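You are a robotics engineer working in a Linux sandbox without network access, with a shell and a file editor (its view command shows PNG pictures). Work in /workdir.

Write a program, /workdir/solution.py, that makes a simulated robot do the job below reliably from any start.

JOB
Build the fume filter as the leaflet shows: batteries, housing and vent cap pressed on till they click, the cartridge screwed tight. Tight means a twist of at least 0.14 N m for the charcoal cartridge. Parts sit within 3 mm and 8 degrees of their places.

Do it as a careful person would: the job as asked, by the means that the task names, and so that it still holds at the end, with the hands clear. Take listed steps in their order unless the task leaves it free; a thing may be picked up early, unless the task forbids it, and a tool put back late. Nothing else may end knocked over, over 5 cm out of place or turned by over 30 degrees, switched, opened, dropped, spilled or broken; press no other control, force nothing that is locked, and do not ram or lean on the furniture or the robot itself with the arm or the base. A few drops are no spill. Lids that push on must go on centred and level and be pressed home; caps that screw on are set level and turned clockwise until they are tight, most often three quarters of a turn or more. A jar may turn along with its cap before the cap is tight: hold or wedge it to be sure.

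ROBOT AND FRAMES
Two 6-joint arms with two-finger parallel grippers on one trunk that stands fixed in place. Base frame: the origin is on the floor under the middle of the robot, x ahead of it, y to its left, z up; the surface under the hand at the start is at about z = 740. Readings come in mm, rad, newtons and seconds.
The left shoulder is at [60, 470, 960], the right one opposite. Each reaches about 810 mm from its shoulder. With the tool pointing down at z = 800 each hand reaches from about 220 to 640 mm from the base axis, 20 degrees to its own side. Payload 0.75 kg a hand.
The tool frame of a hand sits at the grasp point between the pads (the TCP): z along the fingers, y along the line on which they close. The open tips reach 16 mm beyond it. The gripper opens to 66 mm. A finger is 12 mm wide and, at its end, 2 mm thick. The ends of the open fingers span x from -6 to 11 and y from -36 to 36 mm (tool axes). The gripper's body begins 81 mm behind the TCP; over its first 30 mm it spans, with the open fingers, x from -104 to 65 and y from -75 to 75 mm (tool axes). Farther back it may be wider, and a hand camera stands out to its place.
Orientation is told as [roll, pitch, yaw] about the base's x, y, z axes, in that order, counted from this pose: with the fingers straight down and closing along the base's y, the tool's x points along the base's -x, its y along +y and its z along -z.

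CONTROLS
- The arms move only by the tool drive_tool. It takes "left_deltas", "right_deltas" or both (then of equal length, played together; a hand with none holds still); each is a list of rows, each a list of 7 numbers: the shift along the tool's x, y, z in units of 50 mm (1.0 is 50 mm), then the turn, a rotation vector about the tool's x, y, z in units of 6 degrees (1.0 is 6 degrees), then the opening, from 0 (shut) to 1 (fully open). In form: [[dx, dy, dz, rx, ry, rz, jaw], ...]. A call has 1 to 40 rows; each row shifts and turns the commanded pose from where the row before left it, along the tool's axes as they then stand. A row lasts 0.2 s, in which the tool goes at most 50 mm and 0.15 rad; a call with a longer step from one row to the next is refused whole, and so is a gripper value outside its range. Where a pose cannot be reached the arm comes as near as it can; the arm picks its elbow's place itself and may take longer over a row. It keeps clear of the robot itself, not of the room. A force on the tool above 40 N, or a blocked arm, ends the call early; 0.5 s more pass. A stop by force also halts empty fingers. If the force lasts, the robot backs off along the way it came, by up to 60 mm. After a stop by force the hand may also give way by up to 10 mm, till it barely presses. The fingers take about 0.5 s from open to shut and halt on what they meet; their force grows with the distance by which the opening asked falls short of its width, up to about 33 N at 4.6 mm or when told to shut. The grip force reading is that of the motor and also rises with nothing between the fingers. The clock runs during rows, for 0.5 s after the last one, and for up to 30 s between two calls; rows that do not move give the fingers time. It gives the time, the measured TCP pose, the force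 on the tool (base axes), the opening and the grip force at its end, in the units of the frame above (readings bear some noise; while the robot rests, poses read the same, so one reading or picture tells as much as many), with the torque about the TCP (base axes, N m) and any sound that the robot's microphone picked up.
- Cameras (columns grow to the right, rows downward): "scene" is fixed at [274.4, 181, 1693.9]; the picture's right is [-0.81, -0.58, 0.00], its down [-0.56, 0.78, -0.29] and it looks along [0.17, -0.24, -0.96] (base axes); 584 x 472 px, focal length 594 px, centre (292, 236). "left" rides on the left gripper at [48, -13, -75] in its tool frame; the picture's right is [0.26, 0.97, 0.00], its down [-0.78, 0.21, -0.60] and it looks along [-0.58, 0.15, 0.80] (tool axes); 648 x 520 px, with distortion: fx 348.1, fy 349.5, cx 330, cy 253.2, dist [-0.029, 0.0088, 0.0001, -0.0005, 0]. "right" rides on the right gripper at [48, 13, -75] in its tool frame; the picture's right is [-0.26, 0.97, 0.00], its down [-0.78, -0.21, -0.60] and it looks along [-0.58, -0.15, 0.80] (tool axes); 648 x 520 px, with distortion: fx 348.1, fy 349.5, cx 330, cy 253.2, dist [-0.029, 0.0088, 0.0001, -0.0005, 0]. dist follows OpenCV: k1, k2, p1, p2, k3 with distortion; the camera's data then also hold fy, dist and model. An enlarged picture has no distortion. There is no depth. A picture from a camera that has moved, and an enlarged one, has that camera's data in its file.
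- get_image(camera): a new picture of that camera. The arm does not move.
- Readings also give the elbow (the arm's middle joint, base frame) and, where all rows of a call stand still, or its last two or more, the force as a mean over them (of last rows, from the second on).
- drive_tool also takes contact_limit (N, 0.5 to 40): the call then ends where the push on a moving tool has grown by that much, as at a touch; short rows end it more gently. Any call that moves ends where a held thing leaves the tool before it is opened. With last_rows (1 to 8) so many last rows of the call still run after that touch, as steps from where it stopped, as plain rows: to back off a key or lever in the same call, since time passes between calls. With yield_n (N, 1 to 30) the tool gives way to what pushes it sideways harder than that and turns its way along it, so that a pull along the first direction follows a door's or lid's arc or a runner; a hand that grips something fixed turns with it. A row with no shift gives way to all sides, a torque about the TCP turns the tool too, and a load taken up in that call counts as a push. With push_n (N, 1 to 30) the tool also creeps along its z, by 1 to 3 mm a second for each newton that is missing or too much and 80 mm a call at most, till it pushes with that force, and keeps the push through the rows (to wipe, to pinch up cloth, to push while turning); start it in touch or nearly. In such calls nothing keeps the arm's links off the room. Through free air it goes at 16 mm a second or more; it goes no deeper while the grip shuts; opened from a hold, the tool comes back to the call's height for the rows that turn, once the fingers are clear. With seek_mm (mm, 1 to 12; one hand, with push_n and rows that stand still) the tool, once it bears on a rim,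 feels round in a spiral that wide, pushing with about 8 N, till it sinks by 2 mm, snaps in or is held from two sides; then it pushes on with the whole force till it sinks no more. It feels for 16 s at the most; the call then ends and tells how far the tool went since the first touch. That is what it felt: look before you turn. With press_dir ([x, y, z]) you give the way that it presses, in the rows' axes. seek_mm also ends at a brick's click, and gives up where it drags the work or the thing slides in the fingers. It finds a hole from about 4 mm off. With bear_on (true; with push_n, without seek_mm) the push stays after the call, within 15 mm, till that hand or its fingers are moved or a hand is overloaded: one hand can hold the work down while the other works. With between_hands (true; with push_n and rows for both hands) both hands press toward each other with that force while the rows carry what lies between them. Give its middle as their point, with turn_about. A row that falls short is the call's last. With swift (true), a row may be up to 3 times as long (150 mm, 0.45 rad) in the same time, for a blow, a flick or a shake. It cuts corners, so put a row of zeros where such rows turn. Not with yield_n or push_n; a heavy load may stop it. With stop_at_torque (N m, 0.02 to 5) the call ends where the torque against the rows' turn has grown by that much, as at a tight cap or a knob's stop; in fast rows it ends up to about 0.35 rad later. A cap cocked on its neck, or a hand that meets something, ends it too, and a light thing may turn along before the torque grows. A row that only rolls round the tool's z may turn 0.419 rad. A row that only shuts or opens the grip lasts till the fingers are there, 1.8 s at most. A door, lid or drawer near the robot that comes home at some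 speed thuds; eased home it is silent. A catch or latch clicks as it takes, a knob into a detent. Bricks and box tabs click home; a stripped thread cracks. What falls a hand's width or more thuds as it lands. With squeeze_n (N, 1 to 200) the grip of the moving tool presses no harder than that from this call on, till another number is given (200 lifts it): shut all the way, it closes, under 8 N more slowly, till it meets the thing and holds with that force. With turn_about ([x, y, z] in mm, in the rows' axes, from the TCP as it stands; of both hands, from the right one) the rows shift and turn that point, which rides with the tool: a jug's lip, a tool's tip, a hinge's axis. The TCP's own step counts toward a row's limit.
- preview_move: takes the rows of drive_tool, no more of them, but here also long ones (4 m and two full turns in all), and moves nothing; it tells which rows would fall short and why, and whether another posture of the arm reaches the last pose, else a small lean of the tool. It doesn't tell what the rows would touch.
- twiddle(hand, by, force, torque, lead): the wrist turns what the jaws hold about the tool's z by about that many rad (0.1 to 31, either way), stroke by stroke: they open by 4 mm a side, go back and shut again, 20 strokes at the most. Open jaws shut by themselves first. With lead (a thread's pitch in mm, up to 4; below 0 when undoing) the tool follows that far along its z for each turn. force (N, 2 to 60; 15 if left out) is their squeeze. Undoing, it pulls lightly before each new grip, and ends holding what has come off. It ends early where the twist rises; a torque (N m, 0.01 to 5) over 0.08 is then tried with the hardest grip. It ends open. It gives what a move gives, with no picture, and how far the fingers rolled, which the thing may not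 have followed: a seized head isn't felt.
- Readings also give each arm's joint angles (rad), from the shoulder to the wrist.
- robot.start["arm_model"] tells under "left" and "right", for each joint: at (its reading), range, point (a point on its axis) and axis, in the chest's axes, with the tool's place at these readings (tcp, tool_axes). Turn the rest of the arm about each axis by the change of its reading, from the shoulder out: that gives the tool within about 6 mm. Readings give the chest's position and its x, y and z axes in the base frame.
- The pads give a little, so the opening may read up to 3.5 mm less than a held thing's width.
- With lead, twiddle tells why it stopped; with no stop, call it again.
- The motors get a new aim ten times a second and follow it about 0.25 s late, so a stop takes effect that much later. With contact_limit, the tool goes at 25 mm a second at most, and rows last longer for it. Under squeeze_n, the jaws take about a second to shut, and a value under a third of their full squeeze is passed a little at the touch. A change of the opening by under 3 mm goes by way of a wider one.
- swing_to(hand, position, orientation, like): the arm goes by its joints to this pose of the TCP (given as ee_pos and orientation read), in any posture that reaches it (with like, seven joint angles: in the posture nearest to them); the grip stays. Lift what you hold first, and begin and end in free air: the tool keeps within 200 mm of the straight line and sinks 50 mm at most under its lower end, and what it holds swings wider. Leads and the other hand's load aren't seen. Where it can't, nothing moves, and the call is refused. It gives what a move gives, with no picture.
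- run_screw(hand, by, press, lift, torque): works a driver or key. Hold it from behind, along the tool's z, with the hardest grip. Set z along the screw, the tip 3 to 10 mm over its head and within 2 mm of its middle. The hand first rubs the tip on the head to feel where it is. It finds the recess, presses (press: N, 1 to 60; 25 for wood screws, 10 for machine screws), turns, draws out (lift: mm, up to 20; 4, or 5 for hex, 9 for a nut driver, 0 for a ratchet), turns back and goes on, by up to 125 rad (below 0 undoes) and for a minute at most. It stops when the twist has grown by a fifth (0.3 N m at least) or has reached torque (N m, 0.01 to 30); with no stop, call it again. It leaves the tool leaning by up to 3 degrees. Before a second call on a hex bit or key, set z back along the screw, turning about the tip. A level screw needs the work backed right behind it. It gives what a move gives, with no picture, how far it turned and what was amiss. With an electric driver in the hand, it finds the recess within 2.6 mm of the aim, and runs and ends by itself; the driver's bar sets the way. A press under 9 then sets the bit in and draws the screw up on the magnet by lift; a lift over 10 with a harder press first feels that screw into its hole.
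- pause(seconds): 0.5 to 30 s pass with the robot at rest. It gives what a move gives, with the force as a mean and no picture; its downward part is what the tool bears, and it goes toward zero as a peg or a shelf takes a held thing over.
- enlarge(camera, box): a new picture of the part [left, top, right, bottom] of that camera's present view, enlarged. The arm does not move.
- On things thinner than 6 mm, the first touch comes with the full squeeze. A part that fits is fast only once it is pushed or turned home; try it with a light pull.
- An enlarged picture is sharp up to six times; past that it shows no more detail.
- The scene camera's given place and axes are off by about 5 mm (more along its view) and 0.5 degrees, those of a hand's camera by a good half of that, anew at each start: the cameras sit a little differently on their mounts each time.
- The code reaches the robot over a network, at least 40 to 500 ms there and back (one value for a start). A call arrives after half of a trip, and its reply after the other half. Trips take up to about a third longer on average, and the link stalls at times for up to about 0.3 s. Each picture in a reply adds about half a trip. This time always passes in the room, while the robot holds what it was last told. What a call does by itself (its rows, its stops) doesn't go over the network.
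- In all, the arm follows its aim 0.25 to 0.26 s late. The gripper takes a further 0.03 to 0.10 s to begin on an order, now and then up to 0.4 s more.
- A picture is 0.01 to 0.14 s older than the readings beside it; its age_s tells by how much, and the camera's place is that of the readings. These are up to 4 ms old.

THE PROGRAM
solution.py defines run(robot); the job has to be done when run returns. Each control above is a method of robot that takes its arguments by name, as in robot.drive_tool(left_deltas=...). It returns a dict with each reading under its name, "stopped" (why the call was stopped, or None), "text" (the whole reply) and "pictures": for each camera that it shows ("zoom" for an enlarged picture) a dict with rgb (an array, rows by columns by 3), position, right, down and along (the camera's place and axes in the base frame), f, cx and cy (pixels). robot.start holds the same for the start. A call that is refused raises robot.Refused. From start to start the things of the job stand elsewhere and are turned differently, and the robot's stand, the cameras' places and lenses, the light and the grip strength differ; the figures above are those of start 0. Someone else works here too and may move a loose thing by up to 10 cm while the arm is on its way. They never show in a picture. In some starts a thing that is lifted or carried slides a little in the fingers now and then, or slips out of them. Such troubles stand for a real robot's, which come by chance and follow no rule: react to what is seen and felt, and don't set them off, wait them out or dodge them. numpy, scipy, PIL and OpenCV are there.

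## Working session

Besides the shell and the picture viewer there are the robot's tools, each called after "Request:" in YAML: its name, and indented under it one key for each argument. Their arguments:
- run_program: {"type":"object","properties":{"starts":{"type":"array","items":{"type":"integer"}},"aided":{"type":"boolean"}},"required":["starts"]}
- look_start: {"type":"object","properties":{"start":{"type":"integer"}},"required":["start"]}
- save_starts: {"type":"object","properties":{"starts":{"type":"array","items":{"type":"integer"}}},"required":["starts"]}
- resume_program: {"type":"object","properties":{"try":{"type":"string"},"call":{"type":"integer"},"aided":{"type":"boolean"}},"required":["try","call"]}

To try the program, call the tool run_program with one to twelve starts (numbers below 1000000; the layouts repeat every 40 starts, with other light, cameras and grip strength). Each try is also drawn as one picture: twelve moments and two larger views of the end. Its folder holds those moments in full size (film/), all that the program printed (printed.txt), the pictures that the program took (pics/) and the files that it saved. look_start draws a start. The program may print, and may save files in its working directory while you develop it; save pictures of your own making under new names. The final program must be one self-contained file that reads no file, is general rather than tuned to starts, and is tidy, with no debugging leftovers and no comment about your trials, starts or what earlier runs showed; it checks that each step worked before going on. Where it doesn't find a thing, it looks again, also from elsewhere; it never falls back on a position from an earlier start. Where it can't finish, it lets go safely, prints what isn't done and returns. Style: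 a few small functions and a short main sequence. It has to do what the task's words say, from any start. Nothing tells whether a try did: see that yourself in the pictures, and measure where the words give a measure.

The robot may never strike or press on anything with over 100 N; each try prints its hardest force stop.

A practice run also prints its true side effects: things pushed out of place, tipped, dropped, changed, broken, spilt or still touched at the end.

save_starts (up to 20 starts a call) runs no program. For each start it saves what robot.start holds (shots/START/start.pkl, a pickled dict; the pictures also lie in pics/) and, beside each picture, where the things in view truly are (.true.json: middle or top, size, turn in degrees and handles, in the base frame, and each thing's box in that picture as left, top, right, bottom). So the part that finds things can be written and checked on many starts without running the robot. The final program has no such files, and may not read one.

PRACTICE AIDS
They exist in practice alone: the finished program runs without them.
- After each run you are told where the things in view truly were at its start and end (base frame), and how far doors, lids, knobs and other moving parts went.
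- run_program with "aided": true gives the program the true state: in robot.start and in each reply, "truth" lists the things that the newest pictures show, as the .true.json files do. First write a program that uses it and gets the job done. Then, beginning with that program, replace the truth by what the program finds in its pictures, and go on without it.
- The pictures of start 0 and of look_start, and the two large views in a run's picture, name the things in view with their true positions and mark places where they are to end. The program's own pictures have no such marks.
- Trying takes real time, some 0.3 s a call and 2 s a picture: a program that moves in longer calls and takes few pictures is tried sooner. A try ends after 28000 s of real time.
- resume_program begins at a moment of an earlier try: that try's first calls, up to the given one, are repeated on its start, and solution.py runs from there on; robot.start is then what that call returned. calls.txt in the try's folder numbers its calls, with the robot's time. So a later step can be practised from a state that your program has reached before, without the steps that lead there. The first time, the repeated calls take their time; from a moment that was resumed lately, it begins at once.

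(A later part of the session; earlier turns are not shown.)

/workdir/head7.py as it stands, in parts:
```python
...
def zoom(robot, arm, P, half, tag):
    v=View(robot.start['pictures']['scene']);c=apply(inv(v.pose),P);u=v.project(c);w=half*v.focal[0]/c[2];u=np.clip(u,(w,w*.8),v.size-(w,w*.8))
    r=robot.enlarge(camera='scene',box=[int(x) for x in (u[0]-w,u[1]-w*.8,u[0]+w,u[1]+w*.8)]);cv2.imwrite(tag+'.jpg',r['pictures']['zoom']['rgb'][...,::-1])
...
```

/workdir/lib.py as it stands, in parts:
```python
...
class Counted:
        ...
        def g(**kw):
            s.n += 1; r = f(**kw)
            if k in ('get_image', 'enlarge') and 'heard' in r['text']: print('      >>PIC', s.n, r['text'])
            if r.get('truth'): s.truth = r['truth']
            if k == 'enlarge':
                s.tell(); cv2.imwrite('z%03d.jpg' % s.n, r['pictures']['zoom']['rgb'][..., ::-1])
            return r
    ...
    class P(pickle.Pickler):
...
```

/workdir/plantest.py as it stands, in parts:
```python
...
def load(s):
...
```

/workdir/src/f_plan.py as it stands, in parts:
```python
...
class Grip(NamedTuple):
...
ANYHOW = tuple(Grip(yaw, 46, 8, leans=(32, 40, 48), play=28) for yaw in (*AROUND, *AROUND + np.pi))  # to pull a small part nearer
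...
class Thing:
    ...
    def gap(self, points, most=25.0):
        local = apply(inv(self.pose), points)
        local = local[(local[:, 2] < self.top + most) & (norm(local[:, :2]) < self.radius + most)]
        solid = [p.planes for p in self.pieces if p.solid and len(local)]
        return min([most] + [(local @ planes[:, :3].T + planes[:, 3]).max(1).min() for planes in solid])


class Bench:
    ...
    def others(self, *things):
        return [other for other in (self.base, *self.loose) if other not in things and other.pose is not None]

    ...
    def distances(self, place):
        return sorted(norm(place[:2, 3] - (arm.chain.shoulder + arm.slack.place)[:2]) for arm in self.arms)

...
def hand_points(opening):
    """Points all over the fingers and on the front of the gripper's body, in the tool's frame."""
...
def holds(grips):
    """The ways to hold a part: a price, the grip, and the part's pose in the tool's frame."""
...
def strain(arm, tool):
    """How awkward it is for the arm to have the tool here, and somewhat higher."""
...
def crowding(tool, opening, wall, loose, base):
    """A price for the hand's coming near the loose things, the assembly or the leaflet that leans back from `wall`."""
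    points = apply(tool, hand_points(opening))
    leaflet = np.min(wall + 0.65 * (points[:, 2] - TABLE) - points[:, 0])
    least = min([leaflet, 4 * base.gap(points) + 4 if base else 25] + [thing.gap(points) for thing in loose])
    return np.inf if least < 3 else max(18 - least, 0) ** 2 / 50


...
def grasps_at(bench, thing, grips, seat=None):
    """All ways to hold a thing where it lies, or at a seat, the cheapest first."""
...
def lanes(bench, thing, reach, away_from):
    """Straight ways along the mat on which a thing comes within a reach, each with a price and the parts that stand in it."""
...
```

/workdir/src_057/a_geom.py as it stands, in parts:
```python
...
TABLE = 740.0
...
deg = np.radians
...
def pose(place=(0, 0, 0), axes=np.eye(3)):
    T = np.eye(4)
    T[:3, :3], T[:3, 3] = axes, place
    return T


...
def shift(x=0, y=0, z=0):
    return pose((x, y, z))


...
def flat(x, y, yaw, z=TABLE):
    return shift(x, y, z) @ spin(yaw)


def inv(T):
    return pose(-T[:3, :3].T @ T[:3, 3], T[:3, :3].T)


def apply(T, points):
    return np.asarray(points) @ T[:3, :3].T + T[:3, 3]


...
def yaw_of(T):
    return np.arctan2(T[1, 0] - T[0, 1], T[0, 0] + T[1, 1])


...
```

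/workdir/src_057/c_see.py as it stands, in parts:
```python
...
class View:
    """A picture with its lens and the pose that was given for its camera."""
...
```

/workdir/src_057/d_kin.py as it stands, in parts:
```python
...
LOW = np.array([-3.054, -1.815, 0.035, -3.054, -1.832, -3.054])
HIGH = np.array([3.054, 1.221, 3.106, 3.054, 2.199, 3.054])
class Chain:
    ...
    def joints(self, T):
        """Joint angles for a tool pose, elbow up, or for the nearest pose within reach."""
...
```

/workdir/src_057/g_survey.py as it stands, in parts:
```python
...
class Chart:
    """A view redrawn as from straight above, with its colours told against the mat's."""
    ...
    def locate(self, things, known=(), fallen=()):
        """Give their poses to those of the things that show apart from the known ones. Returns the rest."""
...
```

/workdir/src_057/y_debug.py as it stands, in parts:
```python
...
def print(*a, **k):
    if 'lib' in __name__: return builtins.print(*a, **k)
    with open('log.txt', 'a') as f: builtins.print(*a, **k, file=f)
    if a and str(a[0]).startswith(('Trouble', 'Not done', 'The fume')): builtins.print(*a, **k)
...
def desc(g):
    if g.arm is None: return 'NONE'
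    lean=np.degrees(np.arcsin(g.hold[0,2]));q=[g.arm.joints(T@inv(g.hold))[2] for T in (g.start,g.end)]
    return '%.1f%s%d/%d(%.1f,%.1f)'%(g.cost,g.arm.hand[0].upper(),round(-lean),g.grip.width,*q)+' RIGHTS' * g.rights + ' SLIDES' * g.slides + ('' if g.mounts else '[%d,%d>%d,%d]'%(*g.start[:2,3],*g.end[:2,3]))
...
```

Request:
run_program:
  starts: [20,21,22,23,24,25,26,27,28,29]
  aided: false

```text
start 20: the program ran to its end; ended at 761 s after 443 calls; force stops 0; side effects: none; picture: runs/058_start20/film.png
truly, at the start (base frame, mm): filter chassis middle [475.0, 55.0, 750.0], turned -174.0 degrees; filter fan middle [485.0, -41.0, 750.0], turned 159.0 degrees; dust filter middle [321.0, 162.0, 750.0], turned 85.0 degrees; battery pack middle [268.0, -216.0, 751.0], turned -176.0 degrees; battery pack middle [556.0, -102.0, 751.0], turned 149.0 degrees; filter housing middle [458.0, 193.0, 760.0], turned 97.0 degrees; charcoal cartridge middle [387.0, -59.0, 768.0], turned 134.0 degrees; vent cap middle [434.0, -155.0, 752.0], turned 14.0 degrees; locating cone middle [338.0, 287.0, 748.0], turned 90.0 degrees; pouring gate middle [430.0, 303.0, 749.0], turned -70.0 degrees; locating cone middle [350.0, 341.0, 748.0], turned 90.0 degrees; printed tram middle [438.0, 375.0, 751.0], turned -98.0 degrees; locating cone middle [338.0, 395.0, 748.0], turned 90.0 degrees; parting bed middle [533.0, 355.0, 751.0], turned -87.0 degrees; filter leaflet middle [721.0, 39.0, 873.0], turned -85.0 degrees
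truly, at the end (base frame, mm): filter chassis middle [402.0, 62.0, 750.0], turned -174.0 degrees; filter housing middle [402.0, 62.0, 771.0], turned -174.0 degrees; charcoal cartridge middle [402.0, 62.0, 812.0], turned 153.0 degrees; vent cap middle [402.0, 62.0, 846.0], turned 52.0 degrees; locating cone middle [338.0, 395.0, 748.0], turned 90.0 degrees; locating cone middle [350.0, 341.0, 748.0], turned 90.0 degrees; printed tram middle [438.0, 375.0, 751.0], turned -98.0 degrees; locating cone middle [338.0, 287.0, 748.0], turned 90.0 degrees; pouring gate middle [430.0, 303.0, 749.0], turned -70.0 degrees; scrap tray middle [496.0, -605.0, 753.0], turned 0.0 degrees; parting bed middle [533.0, 355.0, 751.0], turned -87.0 degrees
The fan is in place.
The battery is latched.
Trouble: the battery is not where it was
The battery is latched.
The housing is latched.
The cartridge is in place.
The cartridge bears a twist of 0.43 N m.
The dust filter is in place.
The vent cap is in place.
The vent cap is latched.
The fume filter is built.

start 21: the program ran to its end; ended at 597 s after 354 calls; force stops 0; side effects: none; picture: runs/058_start21/film.png
truly, at the start (base frame, mm): filter chassis middle [422.0, -63.0, 750.0], turned 78.0 degrees; filter fan middle [288.0, 30.0, 750.0], turned -124.0 degrees; dust filter middle [340.0, 160.0, 750.0], turned 51.0 degrees; battery pack middle [531.0, -159.0, 751.0], turned 150.0 degrees; battery pack middle [597.0, -221.0, 751.0], turned 76.0 degrees; filter housing middle [539.0, 173.0, 760.0], turned -114.0 degrees; charcoal cartridge middle [317.0, -103.0, 768.0], turned -61.0 degrees; vent cap middle [527.0, -41.0, 752.0], turned 87.0 degrees; locating cone middle [338.0, 287.0, 748.0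], turned 90.0 degrees; pouring gate middle [430.0, 303.0, 749.0], turned -70.0 degrees; locating cone middle [350.0, 341.0, 748.0], turned 90.0 degrees; printed tram middle [438.0, 375.0, 751.0], turned -98.0 degrees; locating cone middle [338.0, 395.0, 748.0], turned 90.0 degrees; parting bed middle [533.0, 355.0, 751.0], turned -87.0 degrees; filter leaflet middle [745.0, -9.0, 873.0], turned -94.0 degrees; scrap tray middle [496.0, -605.0, 753.0], turned 0.0 degrees
truly, at the end (base frame, mm): filter chassis middle [422.0, -65.0, 750.0], turned 76.0 degrees; dust filter middle [422.0, -65.0, 843.0], turned 84.0 degrees; filter housing middle [422.0, -65.0, 771.0], turned -104.0 degrees; charcoal cartridge middle [422.0, -65.0, 812.0], turned -67.0 degrees; vent cap middle [422.0, -65.0, 846.0], turned 54.0 degrees; locating cone middle [338.0, 395.0, 748.0], turned 90.0 degrees; locating cone middle [350.0, 341.0, 748.0], turned 90.0 degrees; locating cone middle [338.0, 287.0, 748.0], turned 90.0 degrees; printed tram middle [438.0, 375.0, 751.0], turned -98.0 degrees; pouring gate middle [430.0, 303.0, 749.0], turned -70.0 degrees; scrap tray middle [496.0, -605.0, 753.0], turned 0.0 degrees; parting bed middle [533.0, 355.0, 751.0], turned -87.0 degrees; thumb nut middle [436.0, -815.0, 794.0], turned -90.0 degrees
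The fan is in place.
The battery is latched.
The battery is latched.
The housing is latched.
The cartridge is in place.
The cartridge bears a twist of 0.40 N m.
The dust filter is in place.
The vent cap is in place.
The vent cap is latched.
The fume filter is built.

start 22: the program ran to its end; ended at 710 s after 369 calls; force stops 0; side effects: none; picture: runs/058_start22/film.png
truly, at the start (base frame, mm): filter chassis middle [492.0, -9.0, 750.0], turned -16.0 degrees; filter fan middle [386.0, 220.0, 750.0], turned -86.0 degrees; dust filter middle [508.0, 131.0, 750.0], turned 120.0 degrees; battery pack middle [421.0, -159.0, 751.0], turned 149.0 degrees; battery pack middle [320.0, 25.0, 751.0], turned -143.0 degrees; filter housing middle [621.0, 146.0, 760.0], turned 87.0 degrees; charcoal cartridge middle [533.0, -156.0, 768.0], turned 65.0 degrees; vent cap middle [422.0, 116.0, 752.0], turned 48.0 degrees; locating cone middle [388.0, 337.0, 748.0], turned 90.0 degrees; pouring gate middle [480.0, 353.0, 749.0], turned -70.0 degrees; locating cone middle [400.0, 391.0, 748.0], turned 90.0 degrees; printed tram middle [488.0, 425.0, 751.0], turned -98.0 degrees; locating cone middle [388.0, 445.0, 748.0], turned 90.0 degrees; parting bed middle [583.0, 405.0, 751.0], turned -87.0 degrees; filter leaflet middle [805.0, 77.0, 873.0], turned -98.0 degrees
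truly, at the end (base frame, mm): filter chassis middle [403.0, -72.0, 750.0], turned -18.0 degrees; filter housing middle [403.0, -72.0, 771.0], turned 162.0 degrees; charcoal cartridge middle [403.0, -72.0, 812.0], turned 25.0 degrees; vent cap middle [403.0, -72.0, 846.0], turned 49.0 degrees; locating cone middle [388.0, 445.0, 748.0], turned 90.0 degrees; locating cone middle [400.0, 391.0, 748.0], turned 90.0 degrees; locating cone middle [388.0, 337.0, 748.0], turned 90.0 degrees; printed tram middle [488.0, 425.0, 751.0], turned -98.0 degrees; pouring gate middle [480.0, 353.0, 749.0], turned -70.0 degrees; scrap tray middle [546.0, -555.0, 753.0], turned 0.0 degrees; parting bed middle [583.0, 405.0, 751.0], turned -87.0 degrees; long mould wall middle [507.0, 805.0, 773.0], turned -90.0 degrees
The fan is in place.
The battery is latched.
The battery is latched.
Trouble: the chassis is not where it was
Trouble: the chassis is not where it was
The housing is latched.
The cartridge is in place.
The cartridge bears a twist of 0.53 N m.
The dust filter is in place.
The vent cap is in place.
The vent cap is latched.
The fume filter is built.

start 23: the program ran to its end; ended at 73 s after 31 calls; force stops 0; side effects: none; picture: runs/058_start23/film.png
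truly, at the start (base frame, mm): filter chassis middle [488.0, 8.0, 750.0], turned 140.0 degrees; filter fan middle [627.0, 33.0, 750.0], turned -88.0 degrees; dust filter middle [372.0, 172.0, 750.0], turned -22.0 degrees; battery pack middle [460.0, 148.0, 751.0], turned 103.0 degrees; battery pack middle [316.0, -88.0, 751.0], turned -118.0 degrees; filter housing middle [556.0, 193.0, 760.0], turned 113.0 degrees; charcoal cartridge middle [342.0, 99.0, 768.0], turned -36.0 degrees; vent cap middle [560.0, -123.0, 752.0], turned 168.0 degrees; locating cone middle [388.0, 337.0, 748.0], turned 90.0 degrees; pouring gate middle [480.0, 353.0, 749.0], turned -70.0 degrees; locating cone middle [400.0, 391.0, 748.0], turned 90.0 degrees; locating cone middle [388.0, 445.0, 748.0], turned 90.0 degrees
truly, at the end (base frame, mm): filter chassis middle [411.0, -66.0, 750.0], turned 140.0 degrees; filter fan middle [627.0, 33.0, 750.0], turned -88.0 degrees; dust filter middle [372.0, 172.0, 750.0], turned -22.0 degrees; battery pack middle [460.0, 148.0, 751.0], turned 103.0 degrees; battery pack middle [316.0, -88.0, 751.0], turned -118.0 degrees; filter housing middle [556.0, 193.0, 760.0], turned 113.0 degrees; charcoal cartridge middle [342.0, 99.0, 768.0], turned -36.0 degrees; vent cap middle [560.0, -123.0, 752.0], turned 168.0 degrees; locating cone middle [388.0, 445.0, 748.0], turned 90.0 degrees; locating cone middle [400.0, 391.0, 748.0], turned 90.0 degrees; locating cone middle [388.0, 337.0, 748.0], turned 90.0 degrees; printed tram middle [488.0, 425.0, 751.0], turned -98.0 degrees; pouring gate middle [480.0, 353.0, 749.0], turned -70.0 degrees; scrap tray middle [546.0, -555.0, 753.0], turned 0.0 degrees; parting bed middle [583.0, 405.0, 751.0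], turned -87.0 degrees; thumb nut middle [486.0, -765.0, 794.0], turned -90.0 degrees
Trouble: there is no way to get at the next part
Trouble: there is no way to get at the next part
Trouble: there is no way to get at the next part
Trouble: there is no way to get at the next part
Trouble: there is no way to get at the next part
Trouble: there is no way to get at the next part
Trouble: there is no way to get at the next part
Trouble: there is no way to get at the next part
Trouble: there is no way to get at the next part
Trouble: there is no way to get at the next part
Trouble: there is no way to get at the next part
Trouble: there is no way to get at the next part
Trouble: there is no way to get at the next part
Not done: mounting the fan; mounting the battery; mounting the battery; mounting the housing; mounting the cartridge; mounting the dust filter; mounting the vent cap

start 24: the program ran to its end; ended at 861 s after 392 calls; force stops 0; side effects: none; picture: runs/058_start24/film.png
truly, at the start (base frame, mm): filter chassis middle [410.0, 30.0, 750.0], turned -101.0 degrees; filter fan middle [415.0, -119.0, 750.0], turned -80.0 degrees; dust filter middle [317.0, 222.0, 750.0], turned -68.0 degrees; battery pack middle [323.0, -59.0, 751.0], turned -147.0 degrees; battery pack middle [369.0, -189.0, 751.0], turned 91.0 degrees; filter housing middle [466.0, 233.0, 760.0], turned 56.0 degrees; charcoal cartridge middle [508.0, -160.0, 768.0], turned 168.0 degrees; vent cap middle [517.0, 35.0, 752.0], turned -6.0 degrees; locating cone middle [288.0, 337.0, 748.0], turned 90.0 degrees; pouring gate middle [380.0, 353.0, 749.0], turned -70.0 degrees; locating cone middle [300.0, 391.0, 748.0], turned 90.0 degrees; printed tram middle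 [388.0, 425.0, 751.0], turned -98.0 degrees; parting bed middle [483.0, 405.0, 751.0], turned -87.0 degrees; filter leaflet middle [693.0, -6.0, 873.0], turned -96.0 degrees; locating cone middle [288.0, 445.0, 748.0], turned 90.0 degrees
truly, at the end (base frame, mm): filter chassis middle [404.0, 36.0, 750.0], turned -104.0 degrees; filter housing middle [404.0, 36.0, 771.0], turned -104.0 degrees; charcoal cartridge middle [404.0, 36.0, 812.0], turned -161.0 degrees; vent cap middle [404.0, 36.0, 846.0], turned 10.0 degrees; locating cone middle [288.0, 445.0, 748.0], turned 90.0 degrees; locating cone middle [300.0, 391.0, 748.0], turned 90.0 degrees; printed tram middle [388.0, 425.0, 751.0], turned -98.0 degrees; scrap tray middle [446.0, -555.0, 753.0], turned 0.0 degrees; locating cone middle [288.0, 337.0, 748.0], turned 90.0 degrees; pouring gate middle [380.0, 353.0, 749.0], turned -70.0 degrees; parting bed middle [483.0, 405.0, 751.0], turned -87.0 degrees; thumb nut middle [386.0, -765.0, 794.0], turned -90.0 degrees; mould leaflet middle [667.0, 600.0, 873.0], turned -90.0 degrees; vat wall middle [386.0, -855.0, 780.0], turned -90.0 degrees
The fan is in place.
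The battery is latched.
The battery is latched.
Trouble: the housing slid down in the fingers
The housing is latched.
The cartridge is in place.
The cartridge bears a twist of 0.62 N m.
The dust filter is in place.
The vent cap is in place.
The vent cap is latched.
The fume filter is built.

start 25: the program ran to its end; ended at 698 s after 408 calls; force stops 0; side effects: none; picture: runs/058_start25/film.png
truly, at the start (base frame, mm): filter chassis middle [468.0, -70.0, 750.0], turned -90.0 degrees; filter fan middle [563.0, -46.0, 750.0], turned 139.0 degrees; dust filter middle [472.0, 75.0, 750.0], turned -124.0 degrees; battery pack middle [396.0, -75.0, 751.0], turned -29.0 degrees; battery pack middle [470.0, -227.0, 751.0], turned 58.0 degrees; filter housing middle [548.0, 133.0, 760.0], turned -86.0 degrees; charcoal cartridge middle [569.0, -160.0, 768.0], turned 139.0 degrees; vent cap middle [316.0, -193.0, 752.0], turned -39.0 degrees; locating cone middle [388.0, 237.0, 748.0], turned 90.0 degrees; pouring gate middle [480.0, 253.0, 749.0], turned -70.0 degrees; locating cone middle [400.0, 291.0, 748.0], turned 90.0 degrees; locating cone middle [388.0, 345.0, 748.0], turned 90.0 degrees; printed tram middle [488.0, 325.0, 751.0], turned -98.0 degrees; parting bed middle [583.0, 305.0, 751.0], turned -87.0 degrees
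truly, at the end (base frame, mm): filter chassis middle [459.0, -115.0, 750.0], turned -92.0 degrees; dust filter middle [459.0, -114.0, 843.0], turned -172.0 degrees; filter housing middle [459.0, -115.0, 771.0], turned -92.0 degrees; charcoal cartridge middle [459.0, -115.0, 812.0], turned 158.0 degrees; vent cap middle [459.0, -115.0, 846.0], turned -47.0 degrees; locating cone middle [388.0, 345.0, 748.0], turned 90.0 degrees; locating cone middle [400.0, 291.0, 748.0], turned 90.0 degrees; printed tram middle [488.0, 325.0, 751.0], turned -98.0 degrees; locating cone middle [388.0, 237.0, 748.0], turned 90.0 degrees; pouring gate middle [480.0, 253.0, 749.0], turned -70.0 degrees; scrap tray middle [546.0, -655.0, 753.0], turned 0.0 degrees; parting bed middle [583.0, 305.0, 751.0], turned -87.0 degrees
The fan is in place.
The battery is latched.
The battery is latched.
The housing is latched.
The cartridge is in place.
The cartridge bears a twist of 0.50 N m.
The dust filter is in place.
The vent cap is in place.
The vent cap is latched.
The fume filter is built.

start 26: the program ran to its end; ended at 651 s after 362 calls; force stops 0; side effects: none; picture: runs/058_start26/film.png
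truly, at the start (base frame, mm): filter chassis middle [409.0, 8.0, 750.0], turned -87.0 degrees; filter fan middle [474.0, 131.0, 750.0], turned -53.0 degrees; dust filter middle [398.0, -138.0, 750.0], turned -153.0 degrees; battery pack middle [480.0, -122.0, 751.0], turned 139.0 degrees; battery pack middle [563.0, -165.0, 751.0], turned -46.0 degrees; filter housing middle [560.0, 55.0, 760.0], turned 78.0 degrees; charcoal cartridge middle [297.0, -175.0, 768.0], turned 177.0 degrees; vent cap middle [553.0, -87.0, 752.0], turned 69.0 degrees; locating cone middle [338.0, 287.0, 748.0], turned 90.0 degrees; pouring gate middle [430.0, 303.0, 749.0], turned -70.0 degrees; locating cone middle [350.0, 341.0, 748.0], turned 90.0 degrees; printed tram middle [438.0, 375.0, 751.0], turned -98.0 degrees; locating cone middle [338.0, 395.0, 748.0], turned 90.0 degrees; scrap tray middle [496.0, -605.0, 753.0], turned 0.0 degrees; parting bed middle [533.0, 355.0, 751.0], turned -87.0 degrees; filter leaflet middle [741.0, -63.0, 873.0], turned -93.0 degrees
truly, at the end (base frame, mm): filter chassis middle [368.0, -23.0, 750.0], turned -88.0 degrees; dust filter middle [368.0, -24.0, 843.0], turned 165.0 degrees; filter housing middle [368.0, -23.0, 771.0], turned 92.0 degrees; charcoal cartridge middle [368.0, -23.0, 812.0], turned -179.0 degrees; vent cap middle [368.0, -23.0, 846.0], turned 92.0 degrees; locating cone middle [338.0, 395.0, 748.0], turned 90.0 degrees; locating cone middle [350.0, 341.0, 748.0], turned 90.0 degrees; printed tram middle [438.0, 375.0, 751.0], turned -98.0 degrees; locating cone middle [338.0, 287.0, 748.0], turned 90.0 degrees; pouring gate middle [430.0, 303.0, 749.0], turned -70.0 degrees; scrap tray middle [496.0, -605.0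, 753.0], turned 0.0 degrees; parting bed middle [533.0, 355.0, 751.0], turned -87.0 degrees; thumb nut middle [436.0, -815.0, 794.0], turned -90.0 degrees
The fan is in place.
The battery is latched.
Trouble: the battery is not where it was
The battery is latched.
The housing is latched.
The cartridge is in place.
The cartridge bears a twist of 0.50 N m.
The dust filter is in place.
The vent cap is in place.
The vent cap is latched.
The fume filter is built.

start 27: the program ran to its end; ended at 721 s after 379 calls; force stops 0; side effects: none; picture: runs/058_start27/film.png
truly, at the start (base frame, mm): filter chassis middle [459.0, 94.0, 750.0], turned -104.0 degrees; filter fan middle [293.0, 152.0, 750.0], turned 173.0 degrees; dust filter middle [302.0, 268.0, 750.0], turned 44.0 degrees; battery pack middle [316.0, -2.0, 751.0], turned -20.0 degrees; battery pack middle [604.0, 126.0, 751.0], turned -16.0 degrees; filter housing middle [465.0, 278.0, 760.0], turned -3.0 degrees; charcoal cartridge middle [446.0, -85.0, 768.0], turned -91.0 degrees; vent cap middle [279.0, -94.0, 752.0], turned -137.0 degrees; locating cone middle [338.0, 387.0, 748.0], turned 90.0 degrees; pouring gate middle [430.0, 403.0, 749.0], turned -70.0 degrees; locating cone middle [350.0, 441.0, 748.0], turned 90.0 degrees; printed tram middle [438.0, 475.0, 751.0], turned -98.0 degrees; locating cone middle [338.0, 495.0, 748.0], turned 90.0 degrees; parting bed middle [533.0, 455.0, 751.0], turned -87.0 degrees
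truly, at the end (base frame, mm): filter chassis middle [457.0, 95.0, 750.0], turned -105.0 degrees; filter housing middle [457.0, 95.0, 771.0], turned -105.0 degrees; charcoal cartridge middle [457.0, 95.0, 812.0], turned -54.0 degrees; vent cap middle [457.0, 95.0, 846.0], turned -105.0 degrees; locating cone middle [338.0, 495.0, 748.0], turned 90.0 degrees; locating cone middle [350.0, 441.0, 748.0], turned 90.0 degrees; locating cone middle [338.0, 387.0, 748.0], turned 90.0 degrees; printed tram middle [438.0, 475.0, 751.0], turned -98.0 degrees; scrap tray middle [496.0, -505.0, 753.0], turned 0.0 degrees; pouring gate middle [430.0, 403.0, 749.0], turned -70.0 degrees; thumb nut middle [436.0, -715.0, 794.0], turned -90.0 degrees; parting bed middle [533.0, 455.0, 751.0], turned -87.0 degrees; slotted block middle [388.0, 855.0, 749.0], turned -90.0 degrees; vat wall middle [436.0, -805.0, 780.0], turned -90.0 degrees; seal frame middle [436.0, -805.0, 762.0], turned -90.0 degrees; new film middle [436.0, -805.0, 753.0], turned -90.0 degrees
The fan is in place.
The battery is latched.
The battery is latched.
The housing is latched.
Trouble: the cartridge slid down in the fingers
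The cartridge is in place.
The cartridge bears a twist of 0.49 N m.
The dust filter is in place.
The vent cap is in place.
The vent cap is latched.
The fume filter is built.

start 28: the program ran to its end; ended at 687 s after 414 calls; force stops 0; side effects: none; picture: runs/058_start28/film.png
truly, at the start (base frame, mm): filter chassis middle [405.0, 66.0, 750.0], turned -88.0 degrees; filter fan middle [501.0, 230.0, 750.0], turned -72.0 degrees; dust filter middle [369.0, 245.0, 750.0], turned -96.0 degrees; battery pack middle [495.0, -123.0, 751.0], turned -146.0 degrees; battery pack middle [312.0, 173.0, 751.0], turned -153.0 degrees; filter housing middle [536.0, 10.0, 760.0], turned 40.0 degrees; charcoal cartridge middle [294.0, -26.0, 768.0], turned 140.0 degrees; vent cap middle [376.0, -153.0, 752.0], turned -21.0 degrees; pouring gate middle [430.0, 403.0, 749.0], turned -70.0 degrees; printed tram middle [438.0, 475.0, 751.0], turned -98.0 degrees; locating cone middle [350.0, 441.0, 748.0], turned 90.0 degrees; locating cone middle [338.0, 387.0, 748.0], turned 90.0 degrees; parting bed middle [533.0, 455.0, 751.0], turned -87.0 degrees; locating cone middle [338.0, 495.0, 748.0], turned 90.0 degrees; mould leaflet middle [716.0, 650.0, 873.0], turned -90.0 degrees; filter leaflet middle [730.0, 135.0, 873.0], turned -93.0 degrees
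truly, at the end (base frame, mm): filter chassis middle [404.0, 69.0, 750.0], turned -89.0 degrees; filter housing middle [404.0, 69.0, 771.0], turned 91.0 degrees; charcoal cartridge middle [404.0, 69.0, 812.0], turned 151.0 degrees; vent cap middle [404.0, 69.0, 846.0], turned 24.0 degrees; locating cone middle [338.0, 495.0, 748.0], turned 90.0 degrees; locating cone middle [350.0, 441.0, 748.0], turned 90.0 degrees; locating cone middle [338.0, 387.0, 748.0], turned 90.0 degrees; printed tram middle [438.0, 475.0, 751.0], turned -98.0 degrees; scrap tray middle [496.0, -505.0, 753.0], turned 0.0 degrees; pouring gate middle [430.0, 403.0, 749.0], turned -70.0 degrees; thumb nut middle [436.0, -715.0, 794.0], turned -90.0 degrees; parting bed middle [533.0, 455.0, 751.0], turned -87.0 degrees; vat wall middle [436.0, -805.0, 780.0], turned -90.0 degrees; seal frame middle [436.0, -805.0, 762.0], turned -90.0 degrees; new film middle [436.0, -805.0, 753.0], turned -90.0 degrees; vat foot middle [436.0, -805.0, 765.0], turned -90.0 degrees
The fan is in place.
The battery is latched.
The battery is latched.
Trouble: the housing does not go in
The housing is latched.
The cartridge is in place.
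The cartridge bears a twist of 0.45 N m.
The dust filter is in place.
The vent cap is in place.
The vent cap is latched.
The fume filter is built.

start 29: the program ran to its end; ended at 840 s after 377 calls; force stops 0; side effects: none; picture: runs/058_start29/film.png
truly, at the start (base frame, mm): filter chassis middle [411.0, 102.0, 750.0], turned -91.0 degrees; filter fan middle [362.0, 239.0, 750.0], turned -85.0 degrees; dust filter middle [309.0, 76.0, 750.0], turned 88.0 degrees; battery pack middle [307.0, 152.0, 751.0], turned -130.0 degrees; battery pack middle [519.0, -8.0, 751.0], turned -13.0 degrees; filter housing middle [524.0, 156.0, 760.0], turned -64.0 degrees; charcoal cartridge middle [455.0, -41.0, 768.0], turned -80.0 degrees; vent cap middle [556.0, -106.0, 752.0], turned -154.0 degrees; locating cone middle [338.0, 387.0, 748.0], turned 90.0 degrees; pouring gate middle [430.0, 403.0, 749.0], turned -70.0 degrees; locating cone middle [350.0, 441.0, 748.0], turned 90.0 degrees; printed tram middle [438.0, 475.0, 751.0], turned -98.0 degrees; locating cone middle [338.0, 495.0, 748.0], turned 90.0 degrees; parting bed middle [533.0, 455.0, 751.0], turned -87.0 degrees; filter leaflet middle [737.0, 69.0, 873.0], turned -80.0 degrees
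truly, at the end (base frame, mm): filter chassis middle [409.0, 103.0, 750.0], turned -91.0 degrees; filter housing middle [409.0, 103.0, 771.0], turned -91.0 degrees; charcoal cartridge middle [409.0, 103.0, 812.0], turned -35.0 degrees; vent cap middle [409.0, 103.0, 846.0], turned -91.0 degrees; locating cone middle [338.0, 495.0, 748.0], turned 90.0 degrees; locating cone middle [350.0, 441.0, 748.0], turned 90.0 degrees; locating cone middle [338.0, 387.0, 748.0], turned 90.0 degrees; printed tram middle [438.0, 475.0, 751.0], turned -98.0 degrees; pouring gate middle [430.0, 403.0, 749.0], turned -70.0 degrees; scrap tray middle [496.0, -505.0, 753.0], turned 0.0 degrees; parting bed middle [533.0, 455.0, 751.0], turned -87.0 degrees; vat wall middle [436.0, -805.0, 780.0], turned -90.0 degrees; seal frame middle [436.0, -805.0, 762.0], turned -90.0 degrees; new film middle [436.0, -805.0, 753.0], turned -90.0 degrees; vat foot middle [436.0, -805.0, 765.0], turned -90.0 degrees
The fan is in place.
The battery is latched.
The battery is latched.
Trouble: the housing is not where it was
The housing is latched.
The cartridge is in place.
The cartridge bears a twist of 0.64 N m.
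The dust filter is in place.
The vent cap is in place.
The vent cap is latched.
The fume filter is built.
```

```bash
cd /workdir; ./build.sh lib; cat pt5.py; cat build.sh; ls runs/058_start23 runs/058_start23/pics | head -40
```

```text
from plantest import *
BOX={'chassis':(330,520,-120,90),'housing':(330,580,-30,215),'fan':(280,570,-170,235),'dust filter':(290,600,0,230),'battery':(280,580,-250,125),'cartridge':(255,560,-240,210),'vent cap':(295,600,-250,15)}
B0=None
def make(s):
    rng=np.random.default_rng(1000+s); b=load(0)
    ox,oy=rng.choice([-50,0,0,0,50,50]),rng.choice([-50,0,0,50,100])
    b.mat=np.array([[245.+ox,-268+oy],[598+ox,226+oy]]); placed=[]
    for t in sorted([b.base,*b.loose],key=lambda t:-t.radius):
        for _ in range(1000):
            x0,x1,y0,y1=BOX[t.name]; t.pose=flat(max(rng.uniform(x0,x1)+ox,268),rng.uniform(y0,y1)+oy,rng.uniform(0,7))
            P=apply(t.pose,t.rim)
            if all(o.gap(P)>18 for o in placed) and P[:,0].min()>235 and P[:,0].max()<635+ox and t.pose[0,3]<630: break
        placed.append(t)
    for a in b.arms: a.slack=Slack(rng.normal(0,4,3),turn(rng.normal(0,0.035,3)))
    return b,(ox,oy)
def sim3(s):
    b,off=make(s);o=[];t0=time.time();tm=0;bad=''
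    for k in range(25):
        if not b.steps: break
        try: t1=time.time();g=next_grasp(b);tm=max(tm,time.time()-t1)
        except Exception as e: bad='FAIL '+repr(e);break
        t=g.thing;o.append(t.name[:3]+' '+desc(g))
        if g.mounts:
            b.base=b.base.plus(t,b.steps.pop(0)[1]);b.loose.remove(t)
            if t.name=='cartridge' and not grasps_at(b,b.base,ON_HOUSING): bad+=' NOHOUSINGPRESS'
            if t.name=='vent cap' and not grasps_at(b,b.base,ON_CAP): bad+=' NOCAPPRESS'
        elif t is b.base: t.pose=shift(*(g.end-g.start)[:2,3])@t.pose
        else: t.pose=g.end
    if b.steps and not bad: bad='LOOP'
    return '%d %s n=%d max %.1f %s | %s'%(s,off,len(o),tm,bad,' '.join(o))
if __name__=='__main__':
    from multiprocessing import Pool
    for l in Pool(2).imap(sim3,range(int(sys.argv[1]),int(sys.argv[2]))): print(l,flush=True)
#!/bin/bash
# build.sh dev|final [extra files]
cd /workdir; m=$1; shift
F="src/a_geom.py src/b_parts.py src/c_see.py src/d_kin.py src/e_arm.py src/f_plan.py $(ls src/g_*.py src/h_*.py 2>/dev/null)"
if [ $m = final ]; then cat $F | grep -v '#D$' > solution.py; elif [ $m = lib ]; then cat $F src/y_debug.py > lib.py; else cat $F src/y_debug.py "$@" > solution.py; fi
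runs/058_start23:
calls.txt
film
film.png
pics
printed.txt
solution.py

runs/058_start23/pics:
000_left.json
000_left.png
000_right.json
000_right.png
000_scene.json
000_scene.png
004_zoom.json
004_zoom.png
007_right.json
007_right.png
009_right.json
009_right.png
012_right.json
012_right.png
024_zoom.json
024_zoom.png
025_zoom.json
025_zoom.png
026_zoom.json
026_zoom.png
027_zoom.json
027_zoom.png
029_zoom.json
029_zoom.png
030_zoom.json
030_zoom.png
031_zoom.json
031_zoom.png
033_zoom.json
033_zoom.png
034_zoom.json
```

View /workdir/runs/058_start23/film.png

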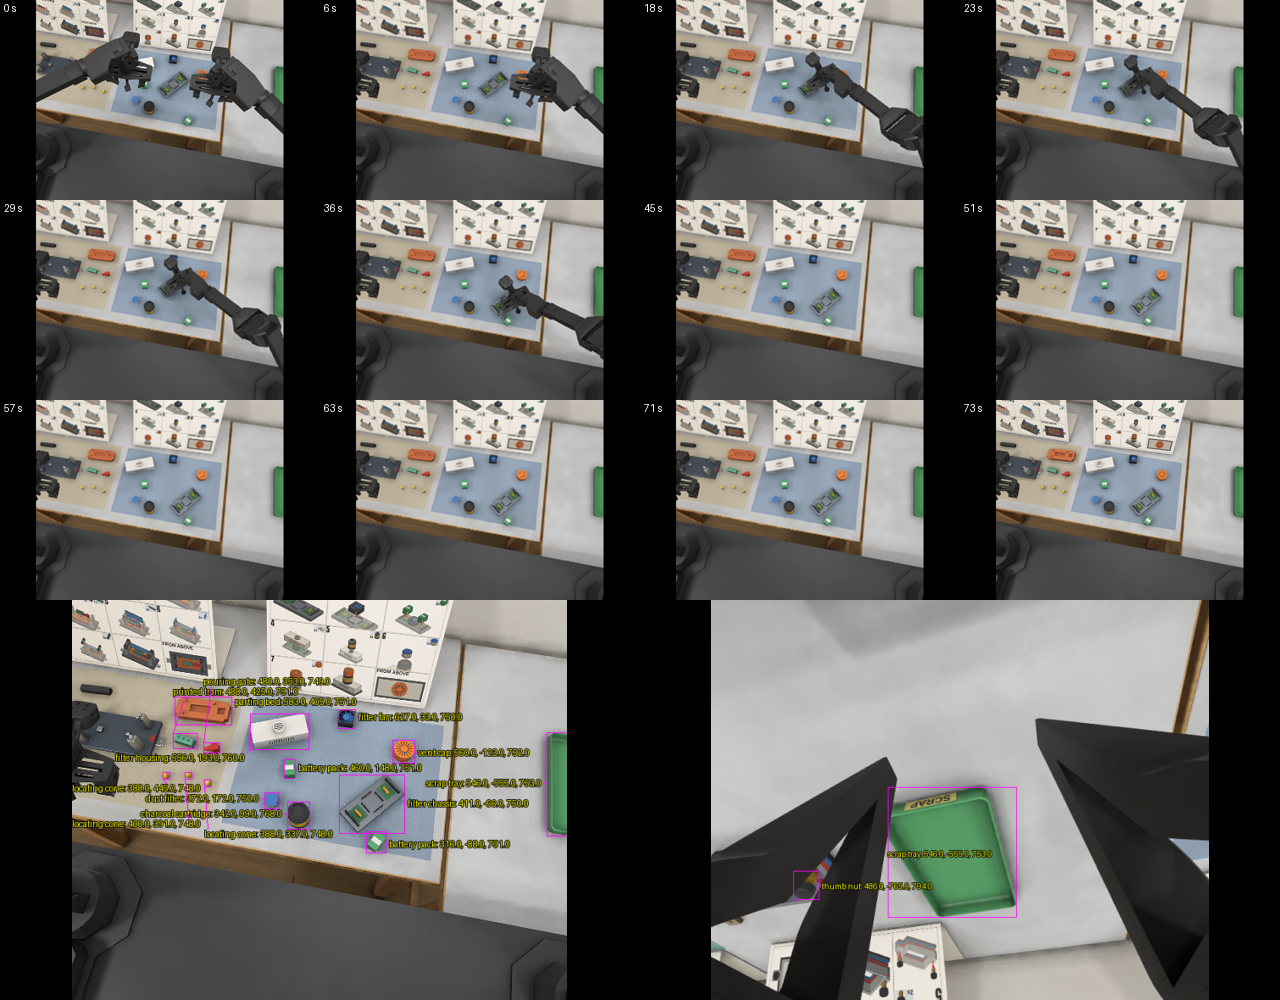

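```bash
cd /workdir; cat plantest.py; cat > pt8.py <<'E'
from plantest import *
import glob, json
from PIL import Image
b=load(0)
f=sorted(glob.glob('runs/058_start23/pics/*zoom.json'))[-1]; d=json.load(open(f)); d['rgb']=np.array(Image.open(f[:-4]+'png').convert('RGB'))
ch=Chart(View(d)); b.mat=ch.mat; print(ch.mat); print(ch.locate([b.base,*b.loose]))
fan=b.loose[0]; print(b.distances(fan.pose), fan.radius)
print([desc(g._replace(end=g.start)) for g in grasps_at(b,fan,ANYHOW)][:8])
print(len(list(lanes(b,fan,640,()))))
a=b.arms[0]
for lean in (32,40,48,56,64):
  for _,grip,hold in holds([Grip(deg(-38)-yaw_of(fan.pose),46,8,leans=(lean,))]):
    T=fan.pose@inv(hold); print(lean,np.round(a.joints(T),2),np.round(a.joints(shift(z=55)@T),2),strain(a,T), apply(T,hand_points(66))[:,2].min()-TABLE, crowding(T,66,660,b.others(fan),None))
E
python pt8.py
```

```text
import sys,json,pickle,time,io,contextlib
from lib import *
class R: pass
def load(s):
    r=R();r.start=pickle.load(open(f'shots/{s}/start.pkl','rb'));T={}
    for c in ('scene','left','right'):
        for t in json.load(open(f'shots/{s}/pics/000_{c}.true.json'))['things']:
            if t['name'] in NAMES: T[(t['name'],tuple(t['centre']))]=Thing(NAMES[t['name']],flat(*t['centre'][:2],deg(t['yaw'])))
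    with contextlib.redirect_stdout(io.StringIO()): b=Bench(r)
    things=list(T.values());b.base=[t for t in things if t.name=='chassis'][0];b.loose=[t for t in things if t is not b.base]
    b.mat=Chart(b.scene).mat
    return b
def sim(s):
    b=load(s);o=[];t0=time.time();tm=0
    if len(b.loose)<7: o.append('MISSING')
    for k in range(20):
        if not b.steps: break
        try: t1=time.time();g=next_grasp(b);tm=max(tm,time.time()-t1)
        except Exception as e: o.append('FAIL '+repr(e));break
        t=g.thing;o.append(t.name[:3]+' '+desc(g))
        if g.mounts: b.base=b.base.plus(t,b.steps.pop(0)[1]);b.loose.remove(t)
        elif t is b.base: t.pose=shift(*(g.end-g.start)[:2,3])@t.pose
        else: t.pose=g.end
    return '%d %s %.1fs max %.1f'%(s,' '.join(o),time.time()-t0,tm)
if __name__=='__main__':
    from multiprocessing import Pool
    for l in Pool(2).imap(sim,[int(a) for a in sys.argv[1:]] or range(20)): print(l,flush=True)
[[ 307.5 -227.5]
 [ 670.   272.5]]
      found chassis (0, 0.0) 1.50 [420.6 -73.6 740.0 | 0.0 0.0 140.0] 162
      found dust filter (0, 0.0) 1.66 [382.3 168.0 740.0 | 0.0 0.0 -2.0] 10
      found housing (0, 0.0) 1.63 [568.9 188.2 740.0 | 0.0 0.0 112.9] 29
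      found cartridge (0, 0.0) 1.57 [351.3 93.4 740.0 | 0.0 0.0 -1.0] 220
      found battery (0, 0.0) 1.53 [470.7 142.3 740.0 | 0.0 0.0 103.0] 332
      found vent cap (0, 0.0) 1.50 [570.9 -132.5 740.0 | 0.0 0.0 -12.0] 98
      found battery (0, 0.0) 1.46 [324.5 -95.5 740.0 | 0.0 0.0 62.4] 129
      found fan (0, 0.0) 1.33 [639.4 25.1 740.0 | 0.0 0.0 2.6] 354
[]
[np.float64(730.5621785897232), np.float64(762.0511967715393)] 26.917366491630684
[]
157
32 [ 0.7  1.2  0.3  0.   0.9 -0. ] [ 0.7  1.2  0.3  0.   1.  -0. ] inf 7.973504036788313 inf
40 [ 0.7  1.2  0.5  0.   0.7 -0. ] [ 0.7  1.2  0.5  0.   0.7 -0. ] inf 7.967860619515591 4.480769387404138
48 [ 0.7  1.2  0.8  0.   0.3 -0. ] [ 0.7  1.1  0.8  0.   0.4 -0. ] inf 7.962842758726083 inf
56 [ 0.7  1.2  0.9  0.1  0.1 -0.1] [ 0.7  1.   1.   0.1  0.1 -0.1] inf 7.958548121372246 inf
64 [ 0.7  1.2  1.   3.   0.2 -3. ] [ 0.7  1.   1.1  3.   0.1 -3. ] inf 0.14459494347227064 inf
```

```bash
cd /workdir; cat >> pt8.py <<'E'
print('--- range by lean')
sh=a.chain.shoulder; u=np.array([np.cos(deg(-38)),np.sin(deg(-38))])
for lim in ((0.55,0.05,0.3),(0.45,0.02,0.22),(0.4,0.01,0.2)):
  o=[]
  for lean in (32,36,40,44,48,52):
    _,grip,hold=next(holds([Grip(deg(-38),46,8,leans=(lean,))])); best=0
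    for r in range(650,760,2):
        T=flat(*(sh[:2]+r*u),0)@inv(hold)
        if all(q[2]>=lim[0] and np.minimum(q-LOW,HIGH-q).min()>=lim[1] and q[4]>=lim[2] for q in (a.joints(T),a.joints(shift(z=25)@T))): best=r
    o.append((lean,best))
  print(lim,o)
for lean in (32,36,40,44,48):
    _,grip,hold=next(holds([Grip(deg(-38)-yaw_of(fan.pose),46,8,leans=(lean,))])); T=fan.pose@inv(hold); P=apply(T,hand_points(66))
    print(lean,'leaflet',np.min(670+0.65*(P[:,2]-TABLE)-P[:,0]).round(),[(t.name,round(t.gap(P))) for t in b.others(fan) if t.gap(P)<25])
E
python pt8.py | sed -n '/---/,$p'; python - <<'E'
import re,glob,numpy as np
import json
rows=[]
for s in range(20):
    seen={}
    for c in ('scene','left','right'):
        for t in json.load(open(f'/workdir/shots/{s}/pics/000_{c}.true.json'))['things']:
            if t['name'] in ('filter fan','battery pack','filter housing','charcoal cartridge','dust filter','vent cap'):
                x,y=t['centre'][:2]; seen[(t['name'],x,y)]=min(np.hypot(x-60,y-470),np.hypot(x-60,y+470))
    k=max(seen,key=seen.get); rows.append((round(seen[k]),s,k))
print(*sorted(rows)[-8:],sep='\n')
E
```

```text
--- range by lean
(0.55, 0.05, 0.3) [(32, 694), (36, 704), (40, 712), (44, 720), (48, 726), (52, 0)]
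(0.45, 0.02, 0.22) [(32, 698), (36, 708), (40, 718), (44, 724), (48, 732), (52, 736)]
(0.4, 0.01, 0.2) [(32, 700), (36, 710), (40, 718), (44, 726), (48, 732), (52, 738)]
32 leaflet 12.0 []
36 leaflet 13.0 [('housing', 23)]
40 leaflet 13.0 [('housing', 16)]
44 leaflet 13.0 [('housing', 9)]
48 leaflet 14.0 [('housing', 1)]
(631, 14, ('filter fan', 541.0, -62.0))
(647, 1, ('battery pack', 518.0, -13.0))
(651, 6, ('battery pack', 531.0, -21.0))
(658, 12, ('battery pack', 534.0, 14.0))
(663, 5, ('vent cap', 535.0, -8.0))
(666, 4, ('filter fan', 567.0, 38.0))
(671, 7, ('charcoal cartridge', 551.0, -13.0))
(678, 13, ('filter housing', 565.0, -17.0))
```

```bash
cd /workdir; cat >> pt8.py <<'E'
print('+++')
for lean in (32,36,40,44,48,52):
    _,grip,hold=next(holds([Grip(deg(-38),46,8,leans=(lean,))]))
    print(lean,*['%d:(%.2f %.2f %.2f)'%(r,*a.joints(flat(*(sh[:2]+r*u),0)@inv(hold))[[1,2,4]]) for r in (640,660,680,700,715,730)])
E
python pt8.py | sed -n '/+++/,$p'
```

```text
+++
32 640:(0.93 1.19 0.46) 660:(1.00 1.04 0.54) 680:(1.09 0.86 0.63) 700:(1.21 0.62 0.76) 715:(1.22 0.35 0.90) 730:(1.22 0.35 0.90)
36 640:(0.91 1.27 0.34) 660:(0.97 1.13 0.41) 680:(1.05 0.97 0.49) 700:(1.14 0.77 0.59) 715:(1.22 0.56 0.70) 730:(1.22 0.35 0.81)
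40 640:(0.89 1.34 0.22) 660:(0.95 1.21 0.28) 680:(1.02 1.06 0.36) 700:(1.10 0.89 0.45) 715:(1.18 0.73 0.53) 730:(1.22 0.49 0.66)
44 640:(0.88 1.40 0.09) 660:(0.94 1.28 0.16) 680:(1.00 1.14 0.23) 700:(1.07 0.98 0.31) 715:(1.14 0.84 0.39) 730:(1.22 0.67 0.48)
48 640:(0.88 1.45 0.03) 660:(0.93 1.33 0.04) 680:(0.99 1.21 0.11) 700:(1.06 1.06 0.19) 715:(1.12 0.93 0.25) 730:(1.19 0.78 0.33)
52 640:(0.88 1.49 0.14) 660:(0.93 1.38 0.08) 680:(0.99 1.26 0.01) 700:(1.05 1.12 0.06) 715:(1.10 1.01 0.12) 730:(1.17 0.87 0.20)
```

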